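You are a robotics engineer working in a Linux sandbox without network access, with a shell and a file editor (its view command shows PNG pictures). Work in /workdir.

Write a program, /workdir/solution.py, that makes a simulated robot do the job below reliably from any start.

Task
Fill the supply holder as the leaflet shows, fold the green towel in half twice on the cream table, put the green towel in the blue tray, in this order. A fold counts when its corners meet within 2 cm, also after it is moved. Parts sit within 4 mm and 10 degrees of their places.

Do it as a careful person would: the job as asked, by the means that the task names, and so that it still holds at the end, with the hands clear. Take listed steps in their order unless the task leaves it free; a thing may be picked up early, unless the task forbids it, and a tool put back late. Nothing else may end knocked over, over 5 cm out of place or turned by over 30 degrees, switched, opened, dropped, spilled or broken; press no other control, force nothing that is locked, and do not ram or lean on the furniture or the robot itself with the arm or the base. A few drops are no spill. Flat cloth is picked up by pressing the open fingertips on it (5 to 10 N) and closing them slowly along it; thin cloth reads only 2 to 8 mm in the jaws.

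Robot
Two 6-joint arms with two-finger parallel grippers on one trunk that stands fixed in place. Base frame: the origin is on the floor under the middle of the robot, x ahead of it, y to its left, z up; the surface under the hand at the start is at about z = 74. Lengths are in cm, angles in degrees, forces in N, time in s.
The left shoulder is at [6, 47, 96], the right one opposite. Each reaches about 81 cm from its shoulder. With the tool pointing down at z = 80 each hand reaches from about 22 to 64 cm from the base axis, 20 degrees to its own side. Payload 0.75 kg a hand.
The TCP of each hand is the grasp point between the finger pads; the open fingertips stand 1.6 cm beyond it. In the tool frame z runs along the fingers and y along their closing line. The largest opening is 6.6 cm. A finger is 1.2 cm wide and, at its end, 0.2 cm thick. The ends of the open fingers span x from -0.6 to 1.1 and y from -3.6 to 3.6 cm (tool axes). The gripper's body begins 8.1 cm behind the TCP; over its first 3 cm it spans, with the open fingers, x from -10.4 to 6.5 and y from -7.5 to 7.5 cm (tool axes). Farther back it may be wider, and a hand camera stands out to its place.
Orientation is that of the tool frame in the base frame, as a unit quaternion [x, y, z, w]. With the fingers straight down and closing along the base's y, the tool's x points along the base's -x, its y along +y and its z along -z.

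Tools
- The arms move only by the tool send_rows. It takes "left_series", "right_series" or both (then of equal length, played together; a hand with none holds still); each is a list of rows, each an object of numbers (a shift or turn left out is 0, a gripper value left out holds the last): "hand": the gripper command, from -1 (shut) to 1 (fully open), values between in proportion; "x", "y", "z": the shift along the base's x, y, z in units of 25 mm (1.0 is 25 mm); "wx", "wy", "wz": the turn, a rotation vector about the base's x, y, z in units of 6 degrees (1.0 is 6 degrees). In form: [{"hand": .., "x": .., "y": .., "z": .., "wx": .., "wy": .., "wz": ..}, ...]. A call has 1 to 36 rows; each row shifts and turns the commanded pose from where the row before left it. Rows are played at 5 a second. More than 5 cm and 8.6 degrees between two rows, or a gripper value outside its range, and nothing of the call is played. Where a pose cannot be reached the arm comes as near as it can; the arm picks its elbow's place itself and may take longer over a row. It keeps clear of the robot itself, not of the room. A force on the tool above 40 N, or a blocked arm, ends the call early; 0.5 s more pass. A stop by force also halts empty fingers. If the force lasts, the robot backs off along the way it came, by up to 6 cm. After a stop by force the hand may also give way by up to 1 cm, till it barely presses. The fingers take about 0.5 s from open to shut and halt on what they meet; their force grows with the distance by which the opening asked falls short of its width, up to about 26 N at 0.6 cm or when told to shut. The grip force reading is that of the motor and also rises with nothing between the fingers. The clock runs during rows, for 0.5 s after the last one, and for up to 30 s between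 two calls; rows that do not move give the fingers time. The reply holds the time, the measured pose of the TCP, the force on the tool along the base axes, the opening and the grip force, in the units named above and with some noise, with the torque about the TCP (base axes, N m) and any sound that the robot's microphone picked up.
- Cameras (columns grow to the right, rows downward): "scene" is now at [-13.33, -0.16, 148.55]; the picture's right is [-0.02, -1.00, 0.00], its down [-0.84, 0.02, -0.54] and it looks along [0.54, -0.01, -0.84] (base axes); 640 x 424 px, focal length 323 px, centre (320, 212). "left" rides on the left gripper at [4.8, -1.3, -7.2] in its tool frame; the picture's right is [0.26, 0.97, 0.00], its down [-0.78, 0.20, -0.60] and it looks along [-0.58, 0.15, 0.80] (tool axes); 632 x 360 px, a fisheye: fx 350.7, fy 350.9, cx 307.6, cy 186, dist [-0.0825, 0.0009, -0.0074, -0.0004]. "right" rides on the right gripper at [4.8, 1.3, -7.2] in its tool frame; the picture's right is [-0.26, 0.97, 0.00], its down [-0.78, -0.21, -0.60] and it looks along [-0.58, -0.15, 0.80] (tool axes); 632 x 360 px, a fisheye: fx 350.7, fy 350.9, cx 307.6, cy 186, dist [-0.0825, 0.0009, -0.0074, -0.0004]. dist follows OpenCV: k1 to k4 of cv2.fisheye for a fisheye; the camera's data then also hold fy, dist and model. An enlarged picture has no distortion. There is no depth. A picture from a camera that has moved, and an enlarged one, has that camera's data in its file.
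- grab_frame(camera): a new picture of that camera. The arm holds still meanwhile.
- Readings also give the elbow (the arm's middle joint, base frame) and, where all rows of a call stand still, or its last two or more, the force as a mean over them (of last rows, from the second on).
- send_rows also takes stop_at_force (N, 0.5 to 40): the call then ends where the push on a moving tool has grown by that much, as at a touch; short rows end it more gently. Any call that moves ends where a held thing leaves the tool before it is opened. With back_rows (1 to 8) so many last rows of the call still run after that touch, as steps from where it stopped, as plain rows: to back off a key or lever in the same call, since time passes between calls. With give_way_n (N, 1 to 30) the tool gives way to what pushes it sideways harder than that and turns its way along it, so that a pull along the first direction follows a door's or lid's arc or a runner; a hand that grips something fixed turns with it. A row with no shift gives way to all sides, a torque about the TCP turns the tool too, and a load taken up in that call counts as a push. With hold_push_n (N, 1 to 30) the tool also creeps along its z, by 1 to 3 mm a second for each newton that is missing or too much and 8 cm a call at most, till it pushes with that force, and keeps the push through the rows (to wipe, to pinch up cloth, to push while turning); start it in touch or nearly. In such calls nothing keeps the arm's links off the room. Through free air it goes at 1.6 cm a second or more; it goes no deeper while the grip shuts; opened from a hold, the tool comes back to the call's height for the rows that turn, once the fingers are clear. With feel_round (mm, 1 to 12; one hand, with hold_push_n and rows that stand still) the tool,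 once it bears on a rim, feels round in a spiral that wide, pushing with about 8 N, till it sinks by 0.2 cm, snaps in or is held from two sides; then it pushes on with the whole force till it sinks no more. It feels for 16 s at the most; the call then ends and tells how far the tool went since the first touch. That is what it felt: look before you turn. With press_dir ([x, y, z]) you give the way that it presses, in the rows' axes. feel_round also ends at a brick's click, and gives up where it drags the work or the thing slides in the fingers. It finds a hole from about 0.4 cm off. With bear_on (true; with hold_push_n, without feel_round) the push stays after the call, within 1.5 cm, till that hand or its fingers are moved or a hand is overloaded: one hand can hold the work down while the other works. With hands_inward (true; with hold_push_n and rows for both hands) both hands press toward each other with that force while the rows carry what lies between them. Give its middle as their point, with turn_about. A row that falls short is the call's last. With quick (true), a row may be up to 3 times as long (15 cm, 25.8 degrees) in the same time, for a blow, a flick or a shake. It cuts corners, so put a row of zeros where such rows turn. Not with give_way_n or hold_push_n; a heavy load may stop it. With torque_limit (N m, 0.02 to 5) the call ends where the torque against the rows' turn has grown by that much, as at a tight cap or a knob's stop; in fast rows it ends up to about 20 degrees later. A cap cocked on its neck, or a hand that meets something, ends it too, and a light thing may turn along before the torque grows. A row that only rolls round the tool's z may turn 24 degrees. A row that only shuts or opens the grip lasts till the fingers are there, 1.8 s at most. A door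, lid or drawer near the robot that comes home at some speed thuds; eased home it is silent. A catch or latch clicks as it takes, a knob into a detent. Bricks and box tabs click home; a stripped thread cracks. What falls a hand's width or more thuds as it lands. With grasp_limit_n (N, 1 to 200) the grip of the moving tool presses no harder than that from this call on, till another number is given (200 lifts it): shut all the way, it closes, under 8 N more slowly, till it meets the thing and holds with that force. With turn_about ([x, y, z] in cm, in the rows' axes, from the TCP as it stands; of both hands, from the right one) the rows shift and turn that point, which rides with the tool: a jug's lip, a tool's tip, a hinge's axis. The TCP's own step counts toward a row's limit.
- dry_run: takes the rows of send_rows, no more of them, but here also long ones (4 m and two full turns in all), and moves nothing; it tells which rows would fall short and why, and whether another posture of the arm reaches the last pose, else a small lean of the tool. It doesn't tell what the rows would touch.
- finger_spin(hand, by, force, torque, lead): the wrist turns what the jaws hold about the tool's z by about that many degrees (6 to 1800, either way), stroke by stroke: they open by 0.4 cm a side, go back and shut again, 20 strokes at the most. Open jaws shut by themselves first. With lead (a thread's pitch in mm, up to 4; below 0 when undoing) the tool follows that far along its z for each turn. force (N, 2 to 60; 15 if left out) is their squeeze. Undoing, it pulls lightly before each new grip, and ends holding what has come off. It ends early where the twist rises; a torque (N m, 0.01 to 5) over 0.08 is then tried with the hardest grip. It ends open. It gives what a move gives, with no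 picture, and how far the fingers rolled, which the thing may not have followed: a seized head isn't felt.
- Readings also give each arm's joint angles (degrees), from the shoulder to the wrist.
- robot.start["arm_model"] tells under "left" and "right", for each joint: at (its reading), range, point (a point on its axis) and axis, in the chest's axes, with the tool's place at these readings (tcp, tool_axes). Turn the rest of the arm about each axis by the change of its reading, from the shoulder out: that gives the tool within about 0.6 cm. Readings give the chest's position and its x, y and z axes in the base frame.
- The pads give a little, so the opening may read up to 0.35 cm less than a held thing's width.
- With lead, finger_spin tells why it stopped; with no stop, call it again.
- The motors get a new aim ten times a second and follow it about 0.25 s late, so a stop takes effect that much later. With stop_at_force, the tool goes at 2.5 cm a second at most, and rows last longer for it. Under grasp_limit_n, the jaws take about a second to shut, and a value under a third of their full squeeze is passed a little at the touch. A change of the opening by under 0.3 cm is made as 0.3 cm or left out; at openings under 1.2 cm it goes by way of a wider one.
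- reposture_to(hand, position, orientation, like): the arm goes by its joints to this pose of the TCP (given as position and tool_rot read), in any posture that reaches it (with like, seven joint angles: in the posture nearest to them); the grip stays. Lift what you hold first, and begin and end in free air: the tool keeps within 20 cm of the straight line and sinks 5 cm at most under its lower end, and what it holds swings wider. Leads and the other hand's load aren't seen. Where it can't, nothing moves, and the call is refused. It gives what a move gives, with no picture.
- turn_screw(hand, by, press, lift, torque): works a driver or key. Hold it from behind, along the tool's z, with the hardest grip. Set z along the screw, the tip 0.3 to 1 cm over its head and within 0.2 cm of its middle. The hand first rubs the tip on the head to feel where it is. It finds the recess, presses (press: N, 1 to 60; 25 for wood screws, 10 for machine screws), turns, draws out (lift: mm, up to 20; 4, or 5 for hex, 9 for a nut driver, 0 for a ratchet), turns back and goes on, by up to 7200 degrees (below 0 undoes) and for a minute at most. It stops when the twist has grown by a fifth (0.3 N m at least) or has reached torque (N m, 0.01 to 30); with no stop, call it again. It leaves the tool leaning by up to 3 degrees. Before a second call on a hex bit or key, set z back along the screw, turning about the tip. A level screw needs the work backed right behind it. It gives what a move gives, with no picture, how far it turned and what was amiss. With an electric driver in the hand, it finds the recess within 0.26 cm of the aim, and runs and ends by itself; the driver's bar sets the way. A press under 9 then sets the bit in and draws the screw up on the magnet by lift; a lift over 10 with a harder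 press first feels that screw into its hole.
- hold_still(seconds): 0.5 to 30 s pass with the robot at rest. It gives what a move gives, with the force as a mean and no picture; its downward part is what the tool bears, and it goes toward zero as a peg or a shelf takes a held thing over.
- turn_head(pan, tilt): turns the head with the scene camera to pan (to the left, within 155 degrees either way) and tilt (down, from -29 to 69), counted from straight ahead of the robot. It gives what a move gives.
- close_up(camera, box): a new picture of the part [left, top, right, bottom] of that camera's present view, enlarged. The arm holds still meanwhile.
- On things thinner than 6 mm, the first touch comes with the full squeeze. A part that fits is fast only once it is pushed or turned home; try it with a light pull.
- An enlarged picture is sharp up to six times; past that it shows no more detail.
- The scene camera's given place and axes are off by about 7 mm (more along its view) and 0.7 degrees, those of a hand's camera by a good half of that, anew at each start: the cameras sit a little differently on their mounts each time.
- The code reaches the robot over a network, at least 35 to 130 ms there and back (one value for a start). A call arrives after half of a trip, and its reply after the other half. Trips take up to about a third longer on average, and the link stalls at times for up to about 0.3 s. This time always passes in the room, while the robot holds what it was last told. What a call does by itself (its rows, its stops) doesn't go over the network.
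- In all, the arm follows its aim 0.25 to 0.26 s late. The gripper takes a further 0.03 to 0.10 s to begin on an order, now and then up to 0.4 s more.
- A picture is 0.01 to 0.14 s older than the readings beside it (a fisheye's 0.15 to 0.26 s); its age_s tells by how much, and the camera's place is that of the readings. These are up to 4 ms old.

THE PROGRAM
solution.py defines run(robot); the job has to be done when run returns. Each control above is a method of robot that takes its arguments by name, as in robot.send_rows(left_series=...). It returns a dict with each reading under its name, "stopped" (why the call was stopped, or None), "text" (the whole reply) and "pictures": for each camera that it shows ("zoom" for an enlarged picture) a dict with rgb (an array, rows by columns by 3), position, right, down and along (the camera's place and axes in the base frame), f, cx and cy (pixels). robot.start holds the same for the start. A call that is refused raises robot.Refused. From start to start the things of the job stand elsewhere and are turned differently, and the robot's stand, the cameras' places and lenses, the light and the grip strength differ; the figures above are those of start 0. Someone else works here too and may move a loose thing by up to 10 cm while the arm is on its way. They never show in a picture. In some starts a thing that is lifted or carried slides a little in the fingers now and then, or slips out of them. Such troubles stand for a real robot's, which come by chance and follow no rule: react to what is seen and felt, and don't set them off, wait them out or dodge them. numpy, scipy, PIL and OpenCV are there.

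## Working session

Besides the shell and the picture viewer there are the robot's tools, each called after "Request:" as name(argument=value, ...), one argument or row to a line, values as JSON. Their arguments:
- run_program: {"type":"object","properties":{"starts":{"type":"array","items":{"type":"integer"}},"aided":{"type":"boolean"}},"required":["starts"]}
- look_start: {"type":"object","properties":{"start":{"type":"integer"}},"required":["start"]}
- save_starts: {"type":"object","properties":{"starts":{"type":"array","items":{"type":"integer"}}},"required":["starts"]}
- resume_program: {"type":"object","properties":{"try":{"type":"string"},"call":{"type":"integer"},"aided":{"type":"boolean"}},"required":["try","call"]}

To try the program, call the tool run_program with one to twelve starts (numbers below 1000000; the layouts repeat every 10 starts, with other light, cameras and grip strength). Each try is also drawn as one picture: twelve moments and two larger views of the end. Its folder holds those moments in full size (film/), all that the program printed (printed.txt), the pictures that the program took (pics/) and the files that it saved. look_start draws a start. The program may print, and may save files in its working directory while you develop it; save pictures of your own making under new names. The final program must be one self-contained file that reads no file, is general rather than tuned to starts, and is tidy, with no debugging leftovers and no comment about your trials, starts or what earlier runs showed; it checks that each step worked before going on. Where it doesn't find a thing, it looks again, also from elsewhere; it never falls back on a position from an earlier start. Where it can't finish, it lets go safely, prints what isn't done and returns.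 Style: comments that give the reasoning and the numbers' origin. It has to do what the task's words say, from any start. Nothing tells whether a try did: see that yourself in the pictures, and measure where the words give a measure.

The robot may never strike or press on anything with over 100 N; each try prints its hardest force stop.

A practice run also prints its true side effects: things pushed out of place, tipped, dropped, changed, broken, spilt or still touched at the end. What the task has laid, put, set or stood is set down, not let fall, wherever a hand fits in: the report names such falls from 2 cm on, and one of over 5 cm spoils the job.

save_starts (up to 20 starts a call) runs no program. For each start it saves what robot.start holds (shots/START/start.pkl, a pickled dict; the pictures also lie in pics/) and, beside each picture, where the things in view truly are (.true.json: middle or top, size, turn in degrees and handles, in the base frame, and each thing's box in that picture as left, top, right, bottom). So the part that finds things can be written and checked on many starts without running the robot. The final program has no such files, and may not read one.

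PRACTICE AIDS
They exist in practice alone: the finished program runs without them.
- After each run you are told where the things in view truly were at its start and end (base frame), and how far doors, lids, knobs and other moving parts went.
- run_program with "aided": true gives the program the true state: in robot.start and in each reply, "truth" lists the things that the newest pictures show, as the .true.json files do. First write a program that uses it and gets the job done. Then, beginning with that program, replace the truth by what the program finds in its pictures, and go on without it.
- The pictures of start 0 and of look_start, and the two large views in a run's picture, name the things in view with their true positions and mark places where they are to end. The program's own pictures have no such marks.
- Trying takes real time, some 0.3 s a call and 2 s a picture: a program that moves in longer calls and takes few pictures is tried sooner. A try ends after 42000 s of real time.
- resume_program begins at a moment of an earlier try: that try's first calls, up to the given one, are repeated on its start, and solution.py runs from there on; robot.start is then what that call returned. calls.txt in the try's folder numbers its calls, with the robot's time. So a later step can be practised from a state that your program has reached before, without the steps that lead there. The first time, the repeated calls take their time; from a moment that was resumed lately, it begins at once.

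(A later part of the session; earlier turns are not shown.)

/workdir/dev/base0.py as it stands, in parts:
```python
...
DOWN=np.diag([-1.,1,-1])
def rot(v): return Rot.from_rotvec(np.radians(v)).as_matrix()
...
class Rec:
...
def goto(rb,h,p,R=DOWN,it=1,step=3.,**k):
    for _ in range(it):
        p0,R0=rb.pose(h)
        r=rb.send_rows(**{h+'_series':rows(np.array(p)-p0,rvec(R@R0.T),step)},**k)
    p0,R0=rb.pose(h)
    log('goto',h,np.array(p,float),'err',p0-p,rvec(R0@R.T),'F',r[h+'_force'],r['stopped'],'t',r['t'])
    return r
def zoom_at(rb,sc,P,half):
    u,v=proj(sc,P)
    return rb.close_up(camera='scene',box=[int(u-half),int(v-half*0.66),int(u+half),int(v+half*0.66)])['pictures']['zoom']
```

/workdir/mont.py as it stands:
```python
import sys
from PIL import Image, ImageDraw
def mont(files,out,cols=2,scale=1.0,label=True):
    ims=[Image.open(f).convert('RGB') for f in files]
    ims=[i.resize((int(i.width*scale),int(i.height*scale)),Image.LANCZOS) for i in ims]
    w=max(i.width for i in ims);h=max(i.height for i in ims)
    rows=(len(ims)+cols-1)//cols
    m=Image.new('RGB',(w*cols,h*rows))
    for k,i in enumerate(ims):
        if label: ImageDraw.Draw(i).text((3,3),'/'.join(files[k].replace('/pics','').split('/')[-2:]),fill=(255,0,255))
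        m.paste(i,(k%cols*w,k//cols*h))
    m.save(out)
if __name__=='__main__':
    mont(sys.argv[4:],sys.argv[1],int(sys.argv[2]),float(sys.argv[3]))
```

View /workdir/pics/a.png

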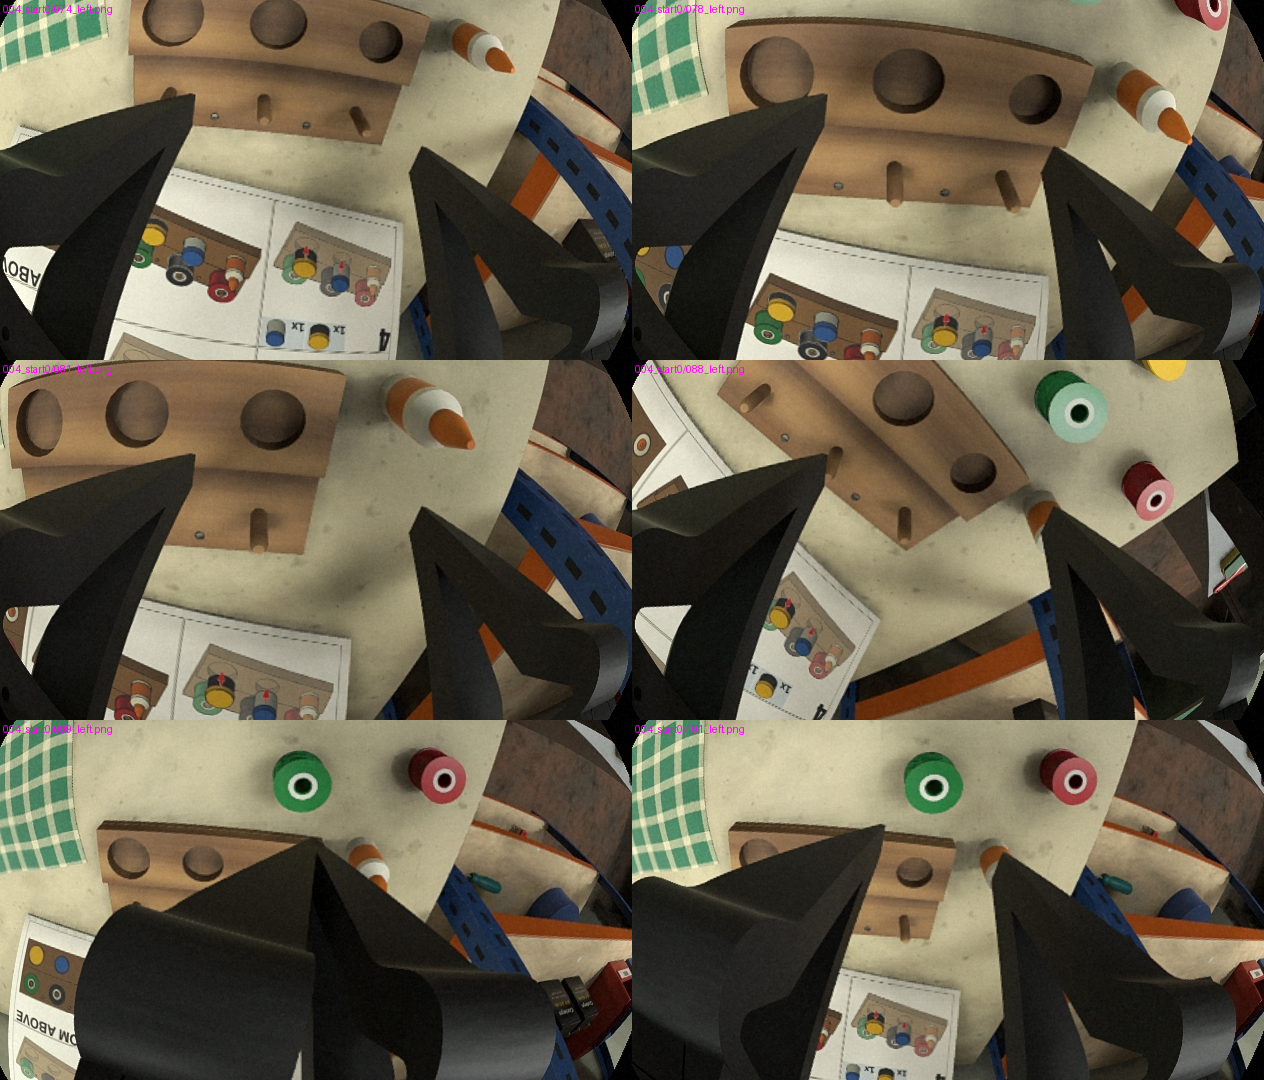

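View /workdir/pics/b.png

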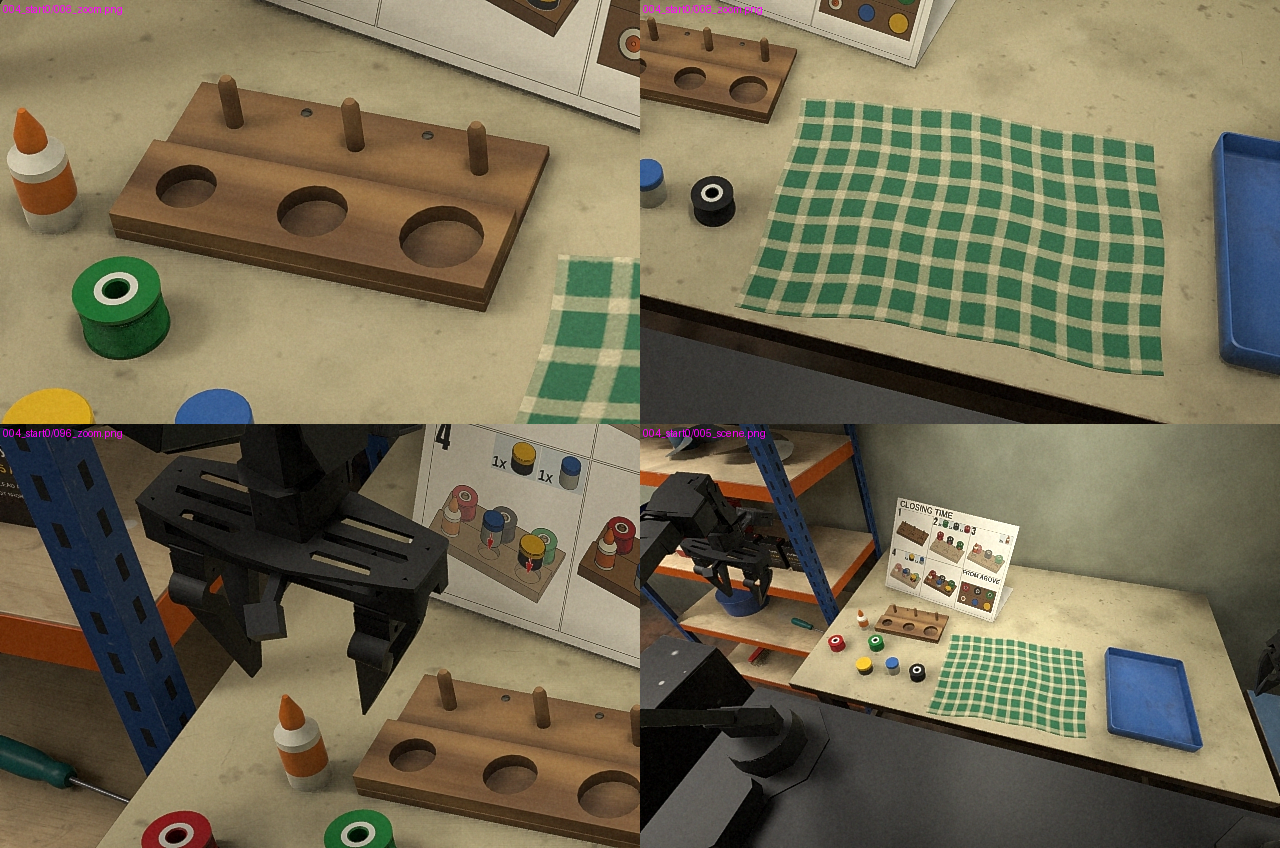

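```bash
cd /workdir; cat > dev/off.py <<'E'
import numpy as np, cv2, json, pickle
from scipy.spatial.transform import Rotation as Rot
from scipy.optimize import least_squares
np.set_printoptions(precision=2,suppress=True,linewidth=200)
def load(f):
    f=f[:-4] if f.endswith('.png') else f
    p=json.load(open(f+'.json'))
    p={k:(np.array(v) if isinstance(v,list) else v) for k,v in p.items()}
    p['rgb']=cv2.imread(f+'.png')[:,:,::-1].copy()
    return p
def save(f,rgb): cv2.imwrite(f,np.ascontiguousarray(rgb[:,:,::-1]))
E
python3 - <<'E'
import sys; sys.path.insert(0,'dev')
from off import *
p=load('runs/004_start0/pics/006_zoom')
def back(u,v,z):
    d=p['along']+p['right']*(u-p['cx'])/p['f']+p['down']*(v-p['cy'])/p['f']
    return p['position']+d*(z-p['position'][2])/d[2]
print(p['f'])
pts={'FLb':(113,238,74),'FRb':(486,311,74),'FLt':(109,213,76),'FRt':(487,287,76),'BLt':(203,82,74.8),'BRt':(549,146,74.8),'railBL':(155,141,76),'railBR':(517,209,76),
'p1':(186,186,76),'p2':(312,210,76),'p3':(442,237,76),'g1':(235,124,74.8),'g2':(355,147,74.8),'g3':(479,170,74.8),'s1':(307,113,74.8),'s2':(428,135,74.8),'green':(117,289,77)}
W={k:back(*v) for k,v in pts.items()}
ey=W['FLb']-W['FRb'];ey/=np.linalg.norm(ey);ex=np.cross(ey,[0,0,1]);o=(W['FLb']+W['FRb'])/2
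for k,w in W.items(): print(k,w,np.array([(w-o)@ex,(w-o)@ey]))
im=cv2.resize(p['rgb'][50:330,90:570],None,fx=2.7,fy=2.7,interpolation=cv2.INTER_CUBIC)
save('pics/a.png',im)
E
```

```text
1903.9
FLb [48.33 46.8  74.  ] [-0.   10.58]
FRb [48.61 25.63 74.  ] [  0.   -10.58]
FLt [48.35 46.61 76.  ] [ 0.02 10.4 ]
FRt [48.57 25.46 76.  ] [ -0.04 -10.75]
BLt [60.42 46.6  74.8 ] [12.09 10.22]
BRt [60.55 25.68 74.8 ] [ 11.95 -10.7 ]
railBL [54.08 46.53 76.  ] [ 5.75 10.24]
railBR [54.31 25.6  76.  ] [  5.7  -10.69]
p1 [51.29 43.45 76.  ] [2.92 7.2 ]
p2 [51.38 36.2  76.  ] [ 2.91 -0.06]
p3 [51.32 28.83 76.  ] [ 2.75 -7.42]
g1 [57.63 43.43 74.8 ] [9.25 7.09]
g2 [57.64 36.19 74.8 ] [ 9.17 -0.15]
g3 [57.72 28.9  74.8 ] [ 9.15 -7.44]
s1 [59.54 39.81 74.8 ] [11.12  3.44]
s2 [59.63 32.54 74.8 ] [11.11 -3.83]
green [42.71 43.31 77.  ] [-5.66  7.17]
```

View /workdir/pics/a.png

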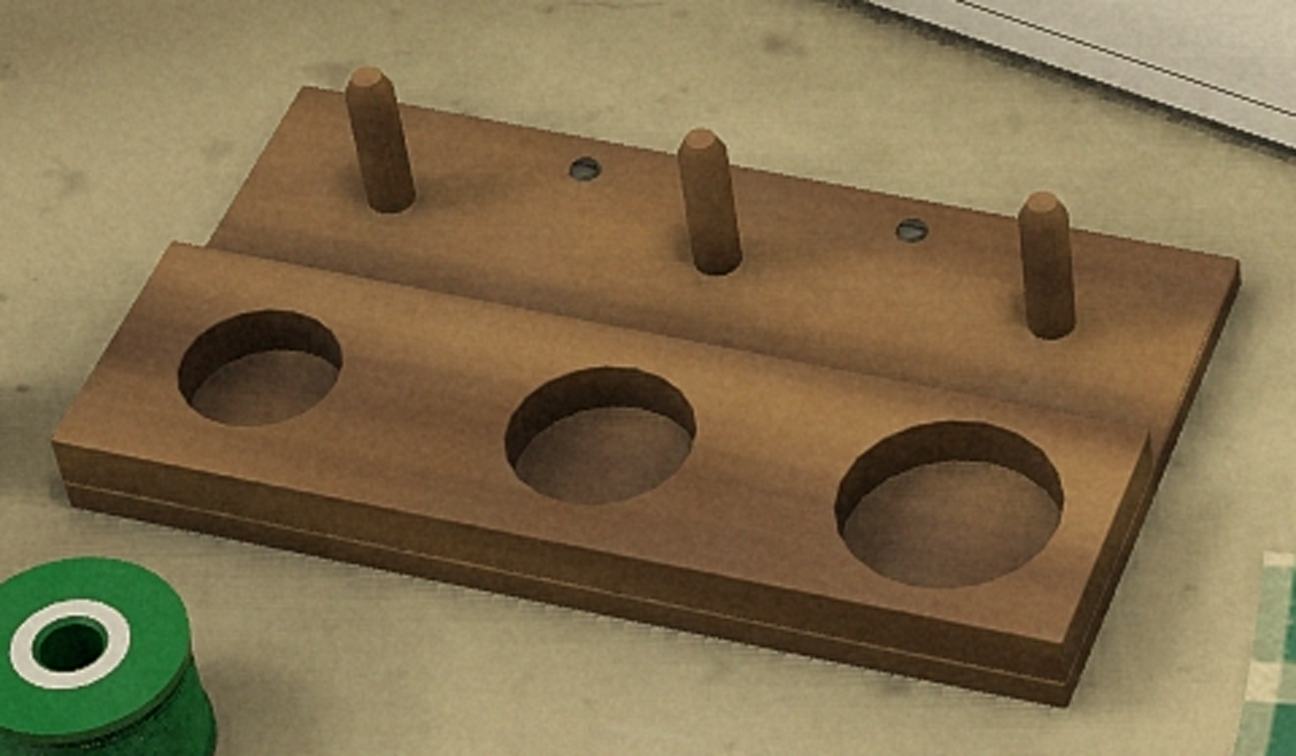

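```bash
cd /workdir; cat > dev/fit_holder.py <<'E'
import sys; sys.path.insert(0,'dev')
from off import *
from scipy.ndimage import map_coordinates
def camR(p):
    R=np.c_[p['right'],p['down'],p['along']]; u,_,v=np.linalg.svd(R); return u@v
def projc(p,C):
    if 'dist' in p:
        r=np.hypot(C[:,0],C[:,1])+1e-9; th=np.arctan2(r,C[:,2]); k=p['dist']
        s=th*(1+k[0]*th**2+k[1]*th**4+k[2]*th**6+k[3]*th**8)/r
        return np.c_[p['cx']+p['f']*s*C[:,0],p['cy']+p['fy']*s*C[:,1]]
    return np.c_[p['cx']+p['f']*C[:,0]/C[:,2],p['cy']+p['f']*C[:,1]/C[:,2]]
names='W D hb hr dr xp yp r1 r2 r3 xg yg rg hg xs ys rt'.split()
s0=np.array([21,12,0.8,2.2,5.8,2.9,7.3,1.75,2.05,2.4,9.2,7.3,0.52,4.6,11.1,3.65,0.3])
def model(s,c):
    W,D,hb,hr,dr,xp,yp,r1,r2,r3,xg,yg,rg,hg,xs,ys,rt=s
    P=[];T=[];V=[]
    def line(a,b,n,vis=True):
        a=np.array(a,float);b=np.array(b,float);t=np.linspace(0.06,0.94,n)[:,None]
        P.append(a+t*(b-a));T.append(np.tile((b-a)/np.linalg.norm(b-a),(n,1)));V.append(np.full(n,vis))
    def circ(x,y,z,r,n,vis=None):
        a=np.arange(n)*2*np.pi/n;Q=np.c_[x+r*np.cos(a),y+r*np.sin(a),np.full(n,z)]
        P.append(Q);T.append(np.c_[-np.sin(a),np.cos(a),0*a]);V.append(np.ones(n,bool) if vis is None else vis(Q))
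    w=W/2
    line([0,-w,hr],[0,w,hr],40);line([0,-w,0],[0,w,0],40,c[0]<-3)
    line([D,-w,hb],[D,w,hb],40);line([dr,-w,hr],[dr,w,hr],20)
    for g in (-1,1):
        line([0,g*w,hr],[dr,g*w,hr],12);line([dr+1.5,g*w,hb],[D,g*w,hb],10);line([0,g*w,0],[D,g*w,0],10,g*c[1]>w+5)
    for y,r in ((yp,r1),(0,r2),(-yp,r3)):
        circ(xp,y,hr,r,40)
        def vis(Q):
            X=Q+(c-Q)*((hr-hb)/(c[2]-hb)); return np.hypot(X[:,0]-xp,X[:,1]-y)<r-0.3
        circ(xp,y,hb,r,40,vis)
    for y in (yg,0,-yg):
        d=np.array([xg-c[0],y-c[1]]);L=np.linalg.norm(d);d/=L;a=np.arcsin(rg/L);
        for g in (-1,1):
            n=g*np.array([-d[1],d[0]])*np.cos(a)-d*np.sin(a)
            line([xg+rg*n[0],y+rg*n[1],hb+0.3],[xg+rg*n[0],y+rg*n[1],hg-0.6],8)
        circ(xg,y,hg,rt,10)
        circ(xg,y,hb,rg,12,lambda Q:(Q[:,:2]-[xg,y])@d<-0.2)
    for y in (ys,-ys): circ(xs,y,hb+0.05,0.3,8)
    return np.vstack(P),np.vstack(T),np.concatenate(V)
def pose(p,x):  # camera pose in the holder frame
    return Rot.from_rotvec(x[:3]).as_matrix()@p['R0'],p['c0']+x[3:]
def uv(p,x,s,P=None):
    R,c=pose(p,x)
    if P is None: P=model(s,c)[0]
    return projc(p,(P-c)@R)
def measure(p,x,s,rng):
    R,c=pose(p,x);P,T,V=model(s,c)
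    u=uv(p,x,s,P);t=uv(p,x,s,P+0.01*T)-u;t/=np.linalg.norm(t,axis=1)[:,None];n=np.c_[-t[:,1],t[:,0]]
    k=np.arange(-rng-1,rng+1.01,0.5);prof=0
    for o in (-1.5,0,1.5):
        Q=u[:,None]+k[None,:,None]*n[:,None]+o*t[:,None]
        prof=prof+cv2.remap(p['im'],Q[...,0].astype('f4'),Q[...,1].astype('f4'),cv2.INTER_CUBIC)/3
    g=np.linalg.norm(prof[:,2:]-prof[:,:-2],axis=2);kk=k[1:-1]
    i=np.argmax((g*np.exp(-0.5*(kk/rng)**2))[:,1:-1],1)+1;r=np.arange(len(i))
    a,b,cc=g[r,i-1],g[r,i],g[r,i+1];off=kk[i]+0.5*np.clip(0.5*(a-cc)/(a-2*b+cc-1e-9),-1,1)
    h,w=p['im'].shape[:2]
    ok=V&(b>4)&(b>=a)&(b>=cc)&(u[:,0]>5)&(u[:,0]<w-5)&(u[:,1]>3)&(u[:,1]<h-3)&(cv2.remap(p['occ'],u[None,:,0].astype('f4'),u[None,:,1].astype('f4'),cv2.INTER_NEAREST)[0]==0)
    return u+off[:,None]*n,n,ok
D='runs/004_start0/pics/'
fs=['006_zoom','071_left','074_left','078_left','081_left','085_left','088_left','092_left','095_left']
ps=[load(D+f) for f in fs]
H=np.array([48.47,36.2,74]);RH=Rot.from_euler('z',0.75,degrees=True).as_matrix()
occ=np.max([p['rgb'].max(2) for p in ps[1:]],0)<75
for p in ps:
    p['im']=cv2.GaussianBlur(p['rgb'].astype('f4'),(0,0),0.7);p['R0']=RH.T@camR(p);p['c0']=RH.T@(p['position']-H)
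    p['occ']=cv2.dilate(occ.astype('u1'),np.ones((9,9))) if 'dist' in p else np.zeros(p['im'].shape[:2],'u1')
X=np.zeros((len(ps),6));s=s0.copy()
for j,p in enumerate(ps):
    if j:
        gx=cv2.Sobel(cv2.GaussianBlur(p['im'],(0,0),2).mean(2),-1,1,0);gy=cv2.Sobel(cv2.GaussianBlur(p['im'],(0,0),2).mean(2),-1,0,1)
        gx[p['occ']>0]=0;gy[p['occ']>0]=0
        best=(-1,)
        P,T,V=model(s,p['c0']);P=P[V];T=T[V]
        for yaw in np.radians(np.arange(-6,7,2)):
          for dx in np.arange(-3,3,.25):
            for dy in np.arange(-3,3,.25):
                x=np.array([0,0,yaw,dx,dy,0]);u=uv(p,x,s,P);t=uv(p,x,s,P+0.01*T)-u;t/=np.linalg.norm(t,axis=1)[:,None]
                f=lambda im:cv2.remap(im,u[None,:,0].astype('f4'),u[None,:,1].astype('f4'),cv2.INTER_NEAREST)[0]
                sc=np.minimum(np.abs(f(gx)*t[:,1]-f(gy)*t[:,0]),30).sum()
                if sc>best[0]:best=(sc,x)
        X[j]=best[1]
    for rng in (14,10,8,6,4,4,3):
        m,n,ok=measure(p,X[j],s,rng)
        X[j]=least_squares(lambda x:((uv(p,x,s)-m)*n).sum(1)[ok],X[j],loss='cauchy',f_scale=rng/4).x
for rng in (5,4,3,3,2,2):
    M=[measure(p,x,s,rng) for p,x in zip(ps,X)]
    def res(v):
        ss=v[:len(s)];xs=v[len(s):].reshape(-1,6)
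        r=[((uv(p,x,ss)-m)*n).sum(1)[ok] for p,x,(m,n,ok) in zip(ps,xs,M)]
        return np.concatenate(r+[(ss-s0)*1.0,np.full(100,(ss[0]-21))*30])
    o=least_squares(res,np.r_[s,X.ravel()],loss='cauchy',f_scale=0.7);s=o.x[:len(s)];X=o.x[len(s):].reshape(-1,6)
print({k:round(float(v),3) for k,v in zip(names,s)},np.median(np.abs(o.fun)))
ims=[]
for f,p,x in zip(fs,ps,X):
    R,c=pose(p,x)
    tcp=np.array([0,0,0.]) if 'dist' not in p else np.array([[.26,.97,0],[-.78,.2,-.6],[-.58,.15,.8]])@np.array([-4.8,1.3,7.2])
    print(f,'rot err',np.degrees(x[:3]),'cam err',x[3:],'tcp err',c+R@tcp-p['c0']-p['R0']@tcp)
    im=p['rgb'].copy();m,n,ok=measure(p,x,s,2)
    for a,k in zip(uv(p,x,s),ok):
        if k: cv2.circle(im,(int(a[0]*16),int(a[1]*16)),10,(0,255,255),-1,cv2.LINE_AA,4)
    ims.append(cv2.copyMakeBorder(im,0,424-im.shape[0],0,640-im.shape[1],0))
save('pics/a.png',np.vstack([np.hstack([ims[0],ims[3]]),np.hstack([ims[4],ims[7]])]))
E
time python3 dev/fit_holder.py
```

```text
{'W': 21.0, 'D': 12.241, 'hb': 0.566, 'hr': 1.738, 'dr': 5.997, 'xp': 3.086, 'yp': 7.276, 'r1': 1.636, 'r2': 1.889, 'r3': 2.24, 'xg': 9.464, 'yg': 7.275, 'rg': 0.496, 'hg': 3.992, 'xs': 11.25, 'ys': 3.617, 'rt': 0.288} 0.11808974224274224
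006_zoom rot err [ 0.16 -0.06  0.63] cam err [ 0.67 -0.77 -0.62] tcp err [ 0.67 -0.77 -0.62]
071_left rot err [ 6.44  3.72 -1.86] cam err [ 2.37 -7.2   1.23] tcp err [ 1.95 -6.53  1.11]
074_left rot err [ 7.35 -0.74 -2.7 ] cam err [-0.41 -0.47 -0.55] tcp err [-0.24  0.2  -0.29]
078_left rot err [ 6.68 -1.29 -4.  ] cam err [-0.34 -0.25 -0.35] tcp err [-0.08  0.23 -0.06]
081_left rot err [ 6.75  0.32 -4.07] cam err [-0.51 -0.41 -0.46] tcp err [-0.45  0.09 -0.32]
085_left rot err [ 7.14 -2.02 -3.28] cam err [-0.32 -0.33 -0.63] tcp err [ 0.02  0.25 -0.25]
088_left rot err [ 7.5  -0.67 -3.63] cam err [-0.57 -0.66 -1.  ] tcp err [-0.21  0.05 -0.39]
092_left rot err [ 6.52 -0.32 -3.11] cam err [-0.18 -0.36 -0.11] tcp err [-0.24  0.22 -0.3 ]
095_left rot err [ 1.17 23.31 -6.22] cam err [12.17 -4.38  5.47] tcp err [ 9.07 -4.58  4.14]
real	1m12.297s
user	1m22.258s
sys	0m0.196s
```

View /workdir/pics/a.png

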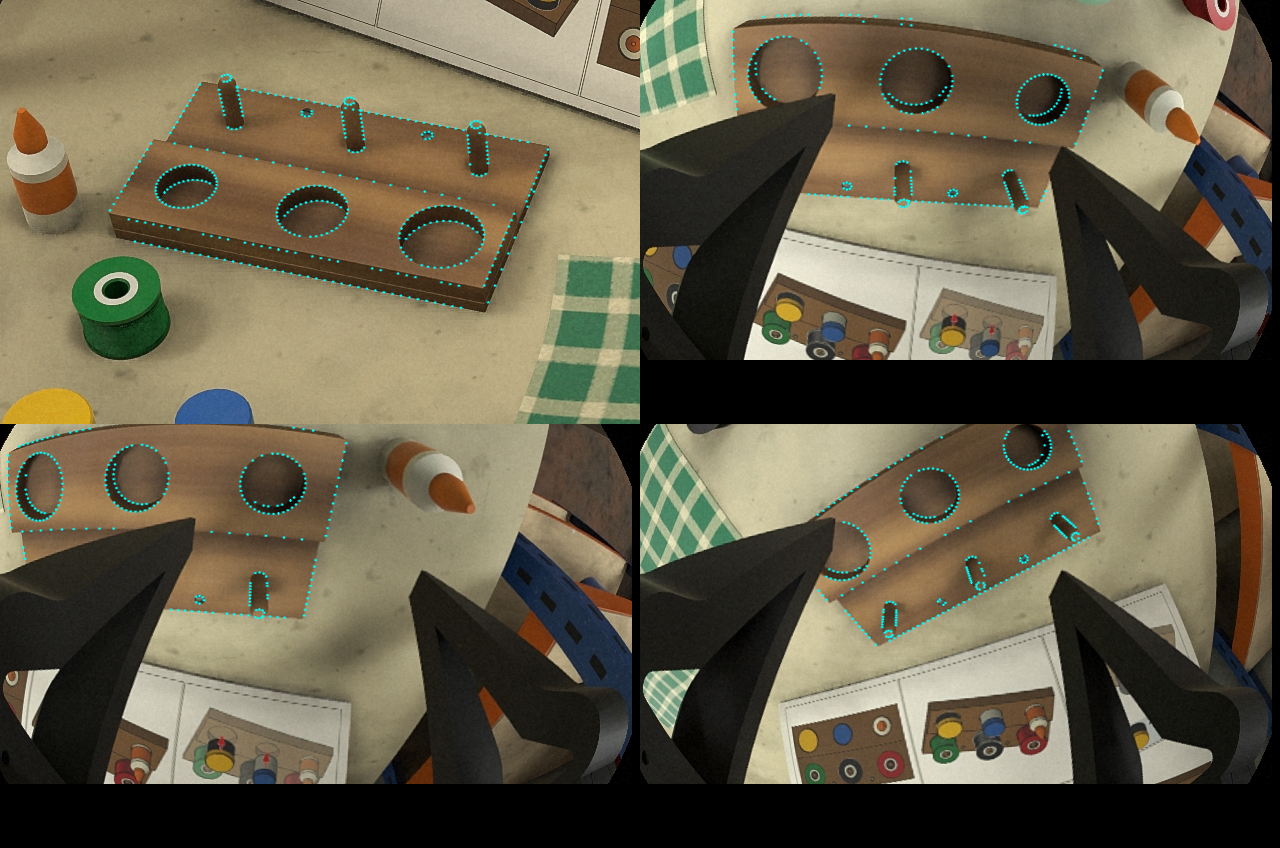

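```bash
cd /workdir; cat dev/base0.py > solution.py; cat >> solution.py <<'E'
def lean(h,p,a):
    s=np.array([6,47 if h=='left' else -47]);d=np.array(p[:2])-s;d=d/np.linalg.norm(d)
    return rot(np.array([d[1],-d[0],0])*a)
def run(robot):
    rb=Rec(robot)
    T={t['name']:t for t in robot.start['truth']}
    goto(rb,'left',[25,55,108]); goto(rb,'right',[25,-50,108])
    rb.turn_head(pan=5,tilt=50)
    sc=rb.grab_frame(camera='scene')['pictures']['scene'];k=sc['f']/323
    c=np.array(T['green towel']['centre'])
    zoom_at(rb,sc,c,110*k)
    zoom_at(rb,sc,[c[0]-2,40,75],100*k)
    zoom_at(rb,sc,[c[0],-33,75],100*k)
    for h,g in (('left',1),('right',-1)):
        for dx,y,z,a,w in [(-10,14,94,0,0),(-14,16,86,0,0),(-6,16,84,0,0),(2,14,90,0,0),(4,10,90,15,0),(8,12,84,25,0),(-6,2,90,10,0),(-8,-6,86,30,0),(-8,10,88,0,50),(-8,10,88,0,-50),(-14,22,94,0,0),(-10,14,94,0,0)]:
            p=[c[0]+dx,g*y,z]
            goto(rb,h,p,lean(h,p,a)@rot([0,0,w])@DOWN,it=1,step=4)
            rb.grab_frame(camera=h)
        goto(rb,h,[25,g*50,108],step=4)
    rb.save()
E
```

```text
(no output)
```

Request:
run_program(
  starts=[0,13,25],
  aided=true,
)

```text
start 0: the program ran to its end; ended at 58 s after 57 calls; force stops 0; side effects: none; picture: runs/005_start0/film.png
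truly, at the start (base frame, cm): green wire spool middle [43.4, 43.2, 75.5], turned -92.0 degrees; red wire spool middle [40.3, 54.5, 75.5], turned -176.0 degrees; black wire spool middle [36.3, 27.5, 75.5], turned -26.0 degrees; glue bottle middle [49.8, 50.3, 77.9], turned -51.0 degrees; blue fuse jar middle [36.3, 34.7, 76.1], turned -118.0 degrees; yellow grease pot middle [34.6, 42.6, 75.6], turned 12.0 degrees; green towel middle [42.1, 2.2, 74.1], its own corners [[26.1, 21.8, 74.1], [29.5, -18.2, 74.1], [57.2, -16.9, 74.1], [53.8, 23.1, 74.1]], 100% lying open; cream table top [60.0, 1.5, 74.0], turned -90.0 degrees; towel tray top [45.0, -33.0, 74.4], turned -90.0 degrees; blue tray middle [45.0, -33.0, 75.7], turned -90.0 degrees; leaflet middle [75.4, 29.7, 87.3], turned -102.0 degrees
truly, at the end (base frame, cm): green wire spool middle [43.4, 43.2, 75.5], turned -92.0 degrees; red wire spool middle [40.3, 54.5, 75.5], turned -176.0 degrees; black wire spool middle [36.3, 27.5, 75.5], turned -26.0 degrees; glue bottle middle [49.8, 50.3, 77.9], turned -51.0 degrees; blue fuse jar middle [36.3, 34.7, 76.1], turned -118.0 degrees; yellow grease pot middle [34.6, 42.6, 75.6], turned 12.0 degrees; green towel middle [42.1, 2.2, 74.1], its own corners [[26.1, 21.8, 74.1], [29.5, -18.2, 74.1], [57.2, -16.9, 74.1], [53.8, 23.1, 74.1]], 100% lying open; cream table top [60.0, 1.5, 74.0], turned -90.0 degrees; towel tray top [45.0, -33.0, 74.4], turned -90.0 degrees; blue tray middle [45.0, -33.0, 75.7], turned -90.0 degrees

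start 13: the program ran to its end; ended at 59 s after 57 calls; force stops 0; side effects: none; picture: runs/005_start13/film.png
truly, at the start (base frame, cm): green wire spool middle [32.6, 54.3, 75.5], turned -175.0 degrees; red wire spool middle [37.7, 35.2, 75.5], turned -91.0 degrees; black wire spool middle [39.2, 27.9, 75.5], turned 89.0 degrees; glue bottle middle [47.2, 51.1, 77.9], turned -42.0 degrees; blue fuse jar middle [44.4, 42.1, 76.1], turned -132.0 degrees; yellow grease pot middle [30.3, 42.2, 75.6], turned -99.0 degrees; green towel middle [46.2, -1.3, 74.1], its own corners [[30.3, 18.4, 74.1], [33.5, -21.6, 74.1], [61.2, -20.5, 74.1], [58.0, 19.5, 74.1]], 100% lying open; cream table top [60.0, 1.5, 74.0], turned -90.0 degrees; towel tray top [45.0, -33.0, 74.4], turned -90.0 degrees
truly, at the end (base frame, cm): green wire spool middle [32.6, 54.3, 75.5], turned -175.0 degrees; red wire spool middle [37.7, 35.2, 75.5], turned -91.0 degrees; black wire spool middle [39.2, 27.9, 75.5], turned 89.0 degrees; glue bottle middle [47.2, 51.1, 77.9], turned -42.0 degrees; blue fuse jar middle [44.4, 42.1, 76.1], turned -132.0 degrees; yellow grease pot middle [30.3, 42.2, 75.6], turned -99.0 degrees; green towel middle [46.2, -1.3, 74.1], its own corners [[30.3, 18.4, 74.1], [33.5, -21.6, 74.1], [61.2, -20.5, 74.1], [58.0, 19.5, 74.1]], 100% lying open; cream table top [60.0, 1.5, 74.0], turned -90.0 degrees; towel tray top [45.0, -33.0, 74.4], turned -90.0 degrees; blue tray middle [45.0, -33.0, 75.7], turned -90.0 degrees

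start 25: the program ran to its end; ended at 57 s after 57 calls; force stops 0; side effects: none; picture: runs/005_start25/film.png
truly, at the start (base frame, cm): green wire spool middle [48.8, 53.8, 75.5], turned -96.0 degrees; red wire spool middle [43.6, 30.4, 75.5], turned 112.0 degrees; black wire spool middle [36.6, 29.2, 75.5], turned -179.0 degrees; glue bottle middle [39.0, 47.2, 77.9], turned -130.0 degrees; blue fuse jar middle [27.7, 30.0, 76.1], turned -71.0 degrees; yellow grease pot middle [38.2, 39.0, 75.6], turned 31.0 degrees; green towel middle [50.7, 0.0, 74.1], its own corners [[35.8, 20.4, 74.1], [37.0, -19.7, 74.1], [64.7, -19.9, 74.1], [63.5, 20.2, 74.1]], 100% lying open; cream table top [60.0, 1.5, 74.0], turned -90.0 degrees; towel tray top [45.0, -33.0, 74.4], turned -90.0 degrees
truly, at the end (base frame, cm): green wire spool middle [48.8, 53.8, 75.5], turned -96.0 degrees; red wire spool middle [43.6, 30.4, 75.5], turned 112.0 degrees; black wire spool middle [36.6, 29.2, 75.5], turned -179.0 degrees; glue bottle middle [39.0, 47.2, 77.9], turned -130.0 degrees; blue fuse jar middle [27.7, 30.0, 76.1], turned -71.0 degrees; yellow grease pot middle [38.2, 39.0, 75.6], turned 31.0 degrees; green towel middle [50.7, 0.0, 74.1], its own corners [[35.8, 20.4, 74.1], [37.0, -19.7, 74.1], [64.7, -19.9, 74.1], [63.5, 20.2, 74.1]], 100% lying open; cream table top [60.0, 1.5, 74.0], turned -90.0 degrees; towel tray top [45.0, -33.0, 74.4], turned -90.0 degrees; blue tray middle [45.0, -33.0, 75.7], turned -90.0 degrees
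```

```bash
cd /workdir; ls runs; ls runs/005_start0/pics/*png | xargs -n1 basename | tr '\n' ' '; grep -v None runs/005_start*/log.txt; P=runs/005_start13/pics; python3 mont.py pics/a.png 3 0.66 $(ls $P/0[0-9][0-9]_*.png | tail -n +5 | awk 'NR<=3 || NR%3==1' | head -12)
```

```text
002_start0
002_start1
002_start2
003_start0
003_start1
004_start0
005_start0
005_start13
005_start25
000_left.png 000_right.png 000_scene.png 005_scene.png 006_zoom.png 007_zoom.png 008_zoom.png 010_left.png 012_left.png 015_left.png 017_left.png 019_left.png 021_left.png 024_left.png 026_left.png 028_left.png 031_left.png 033_left.png 035_left.png 039_right.png 041_right.png 043_right.png 046_right.png 048_right.png 050_right.png 052_right.png 055_right.png 057_right.png 060_right.png 062_right.png 064_right.png 
```

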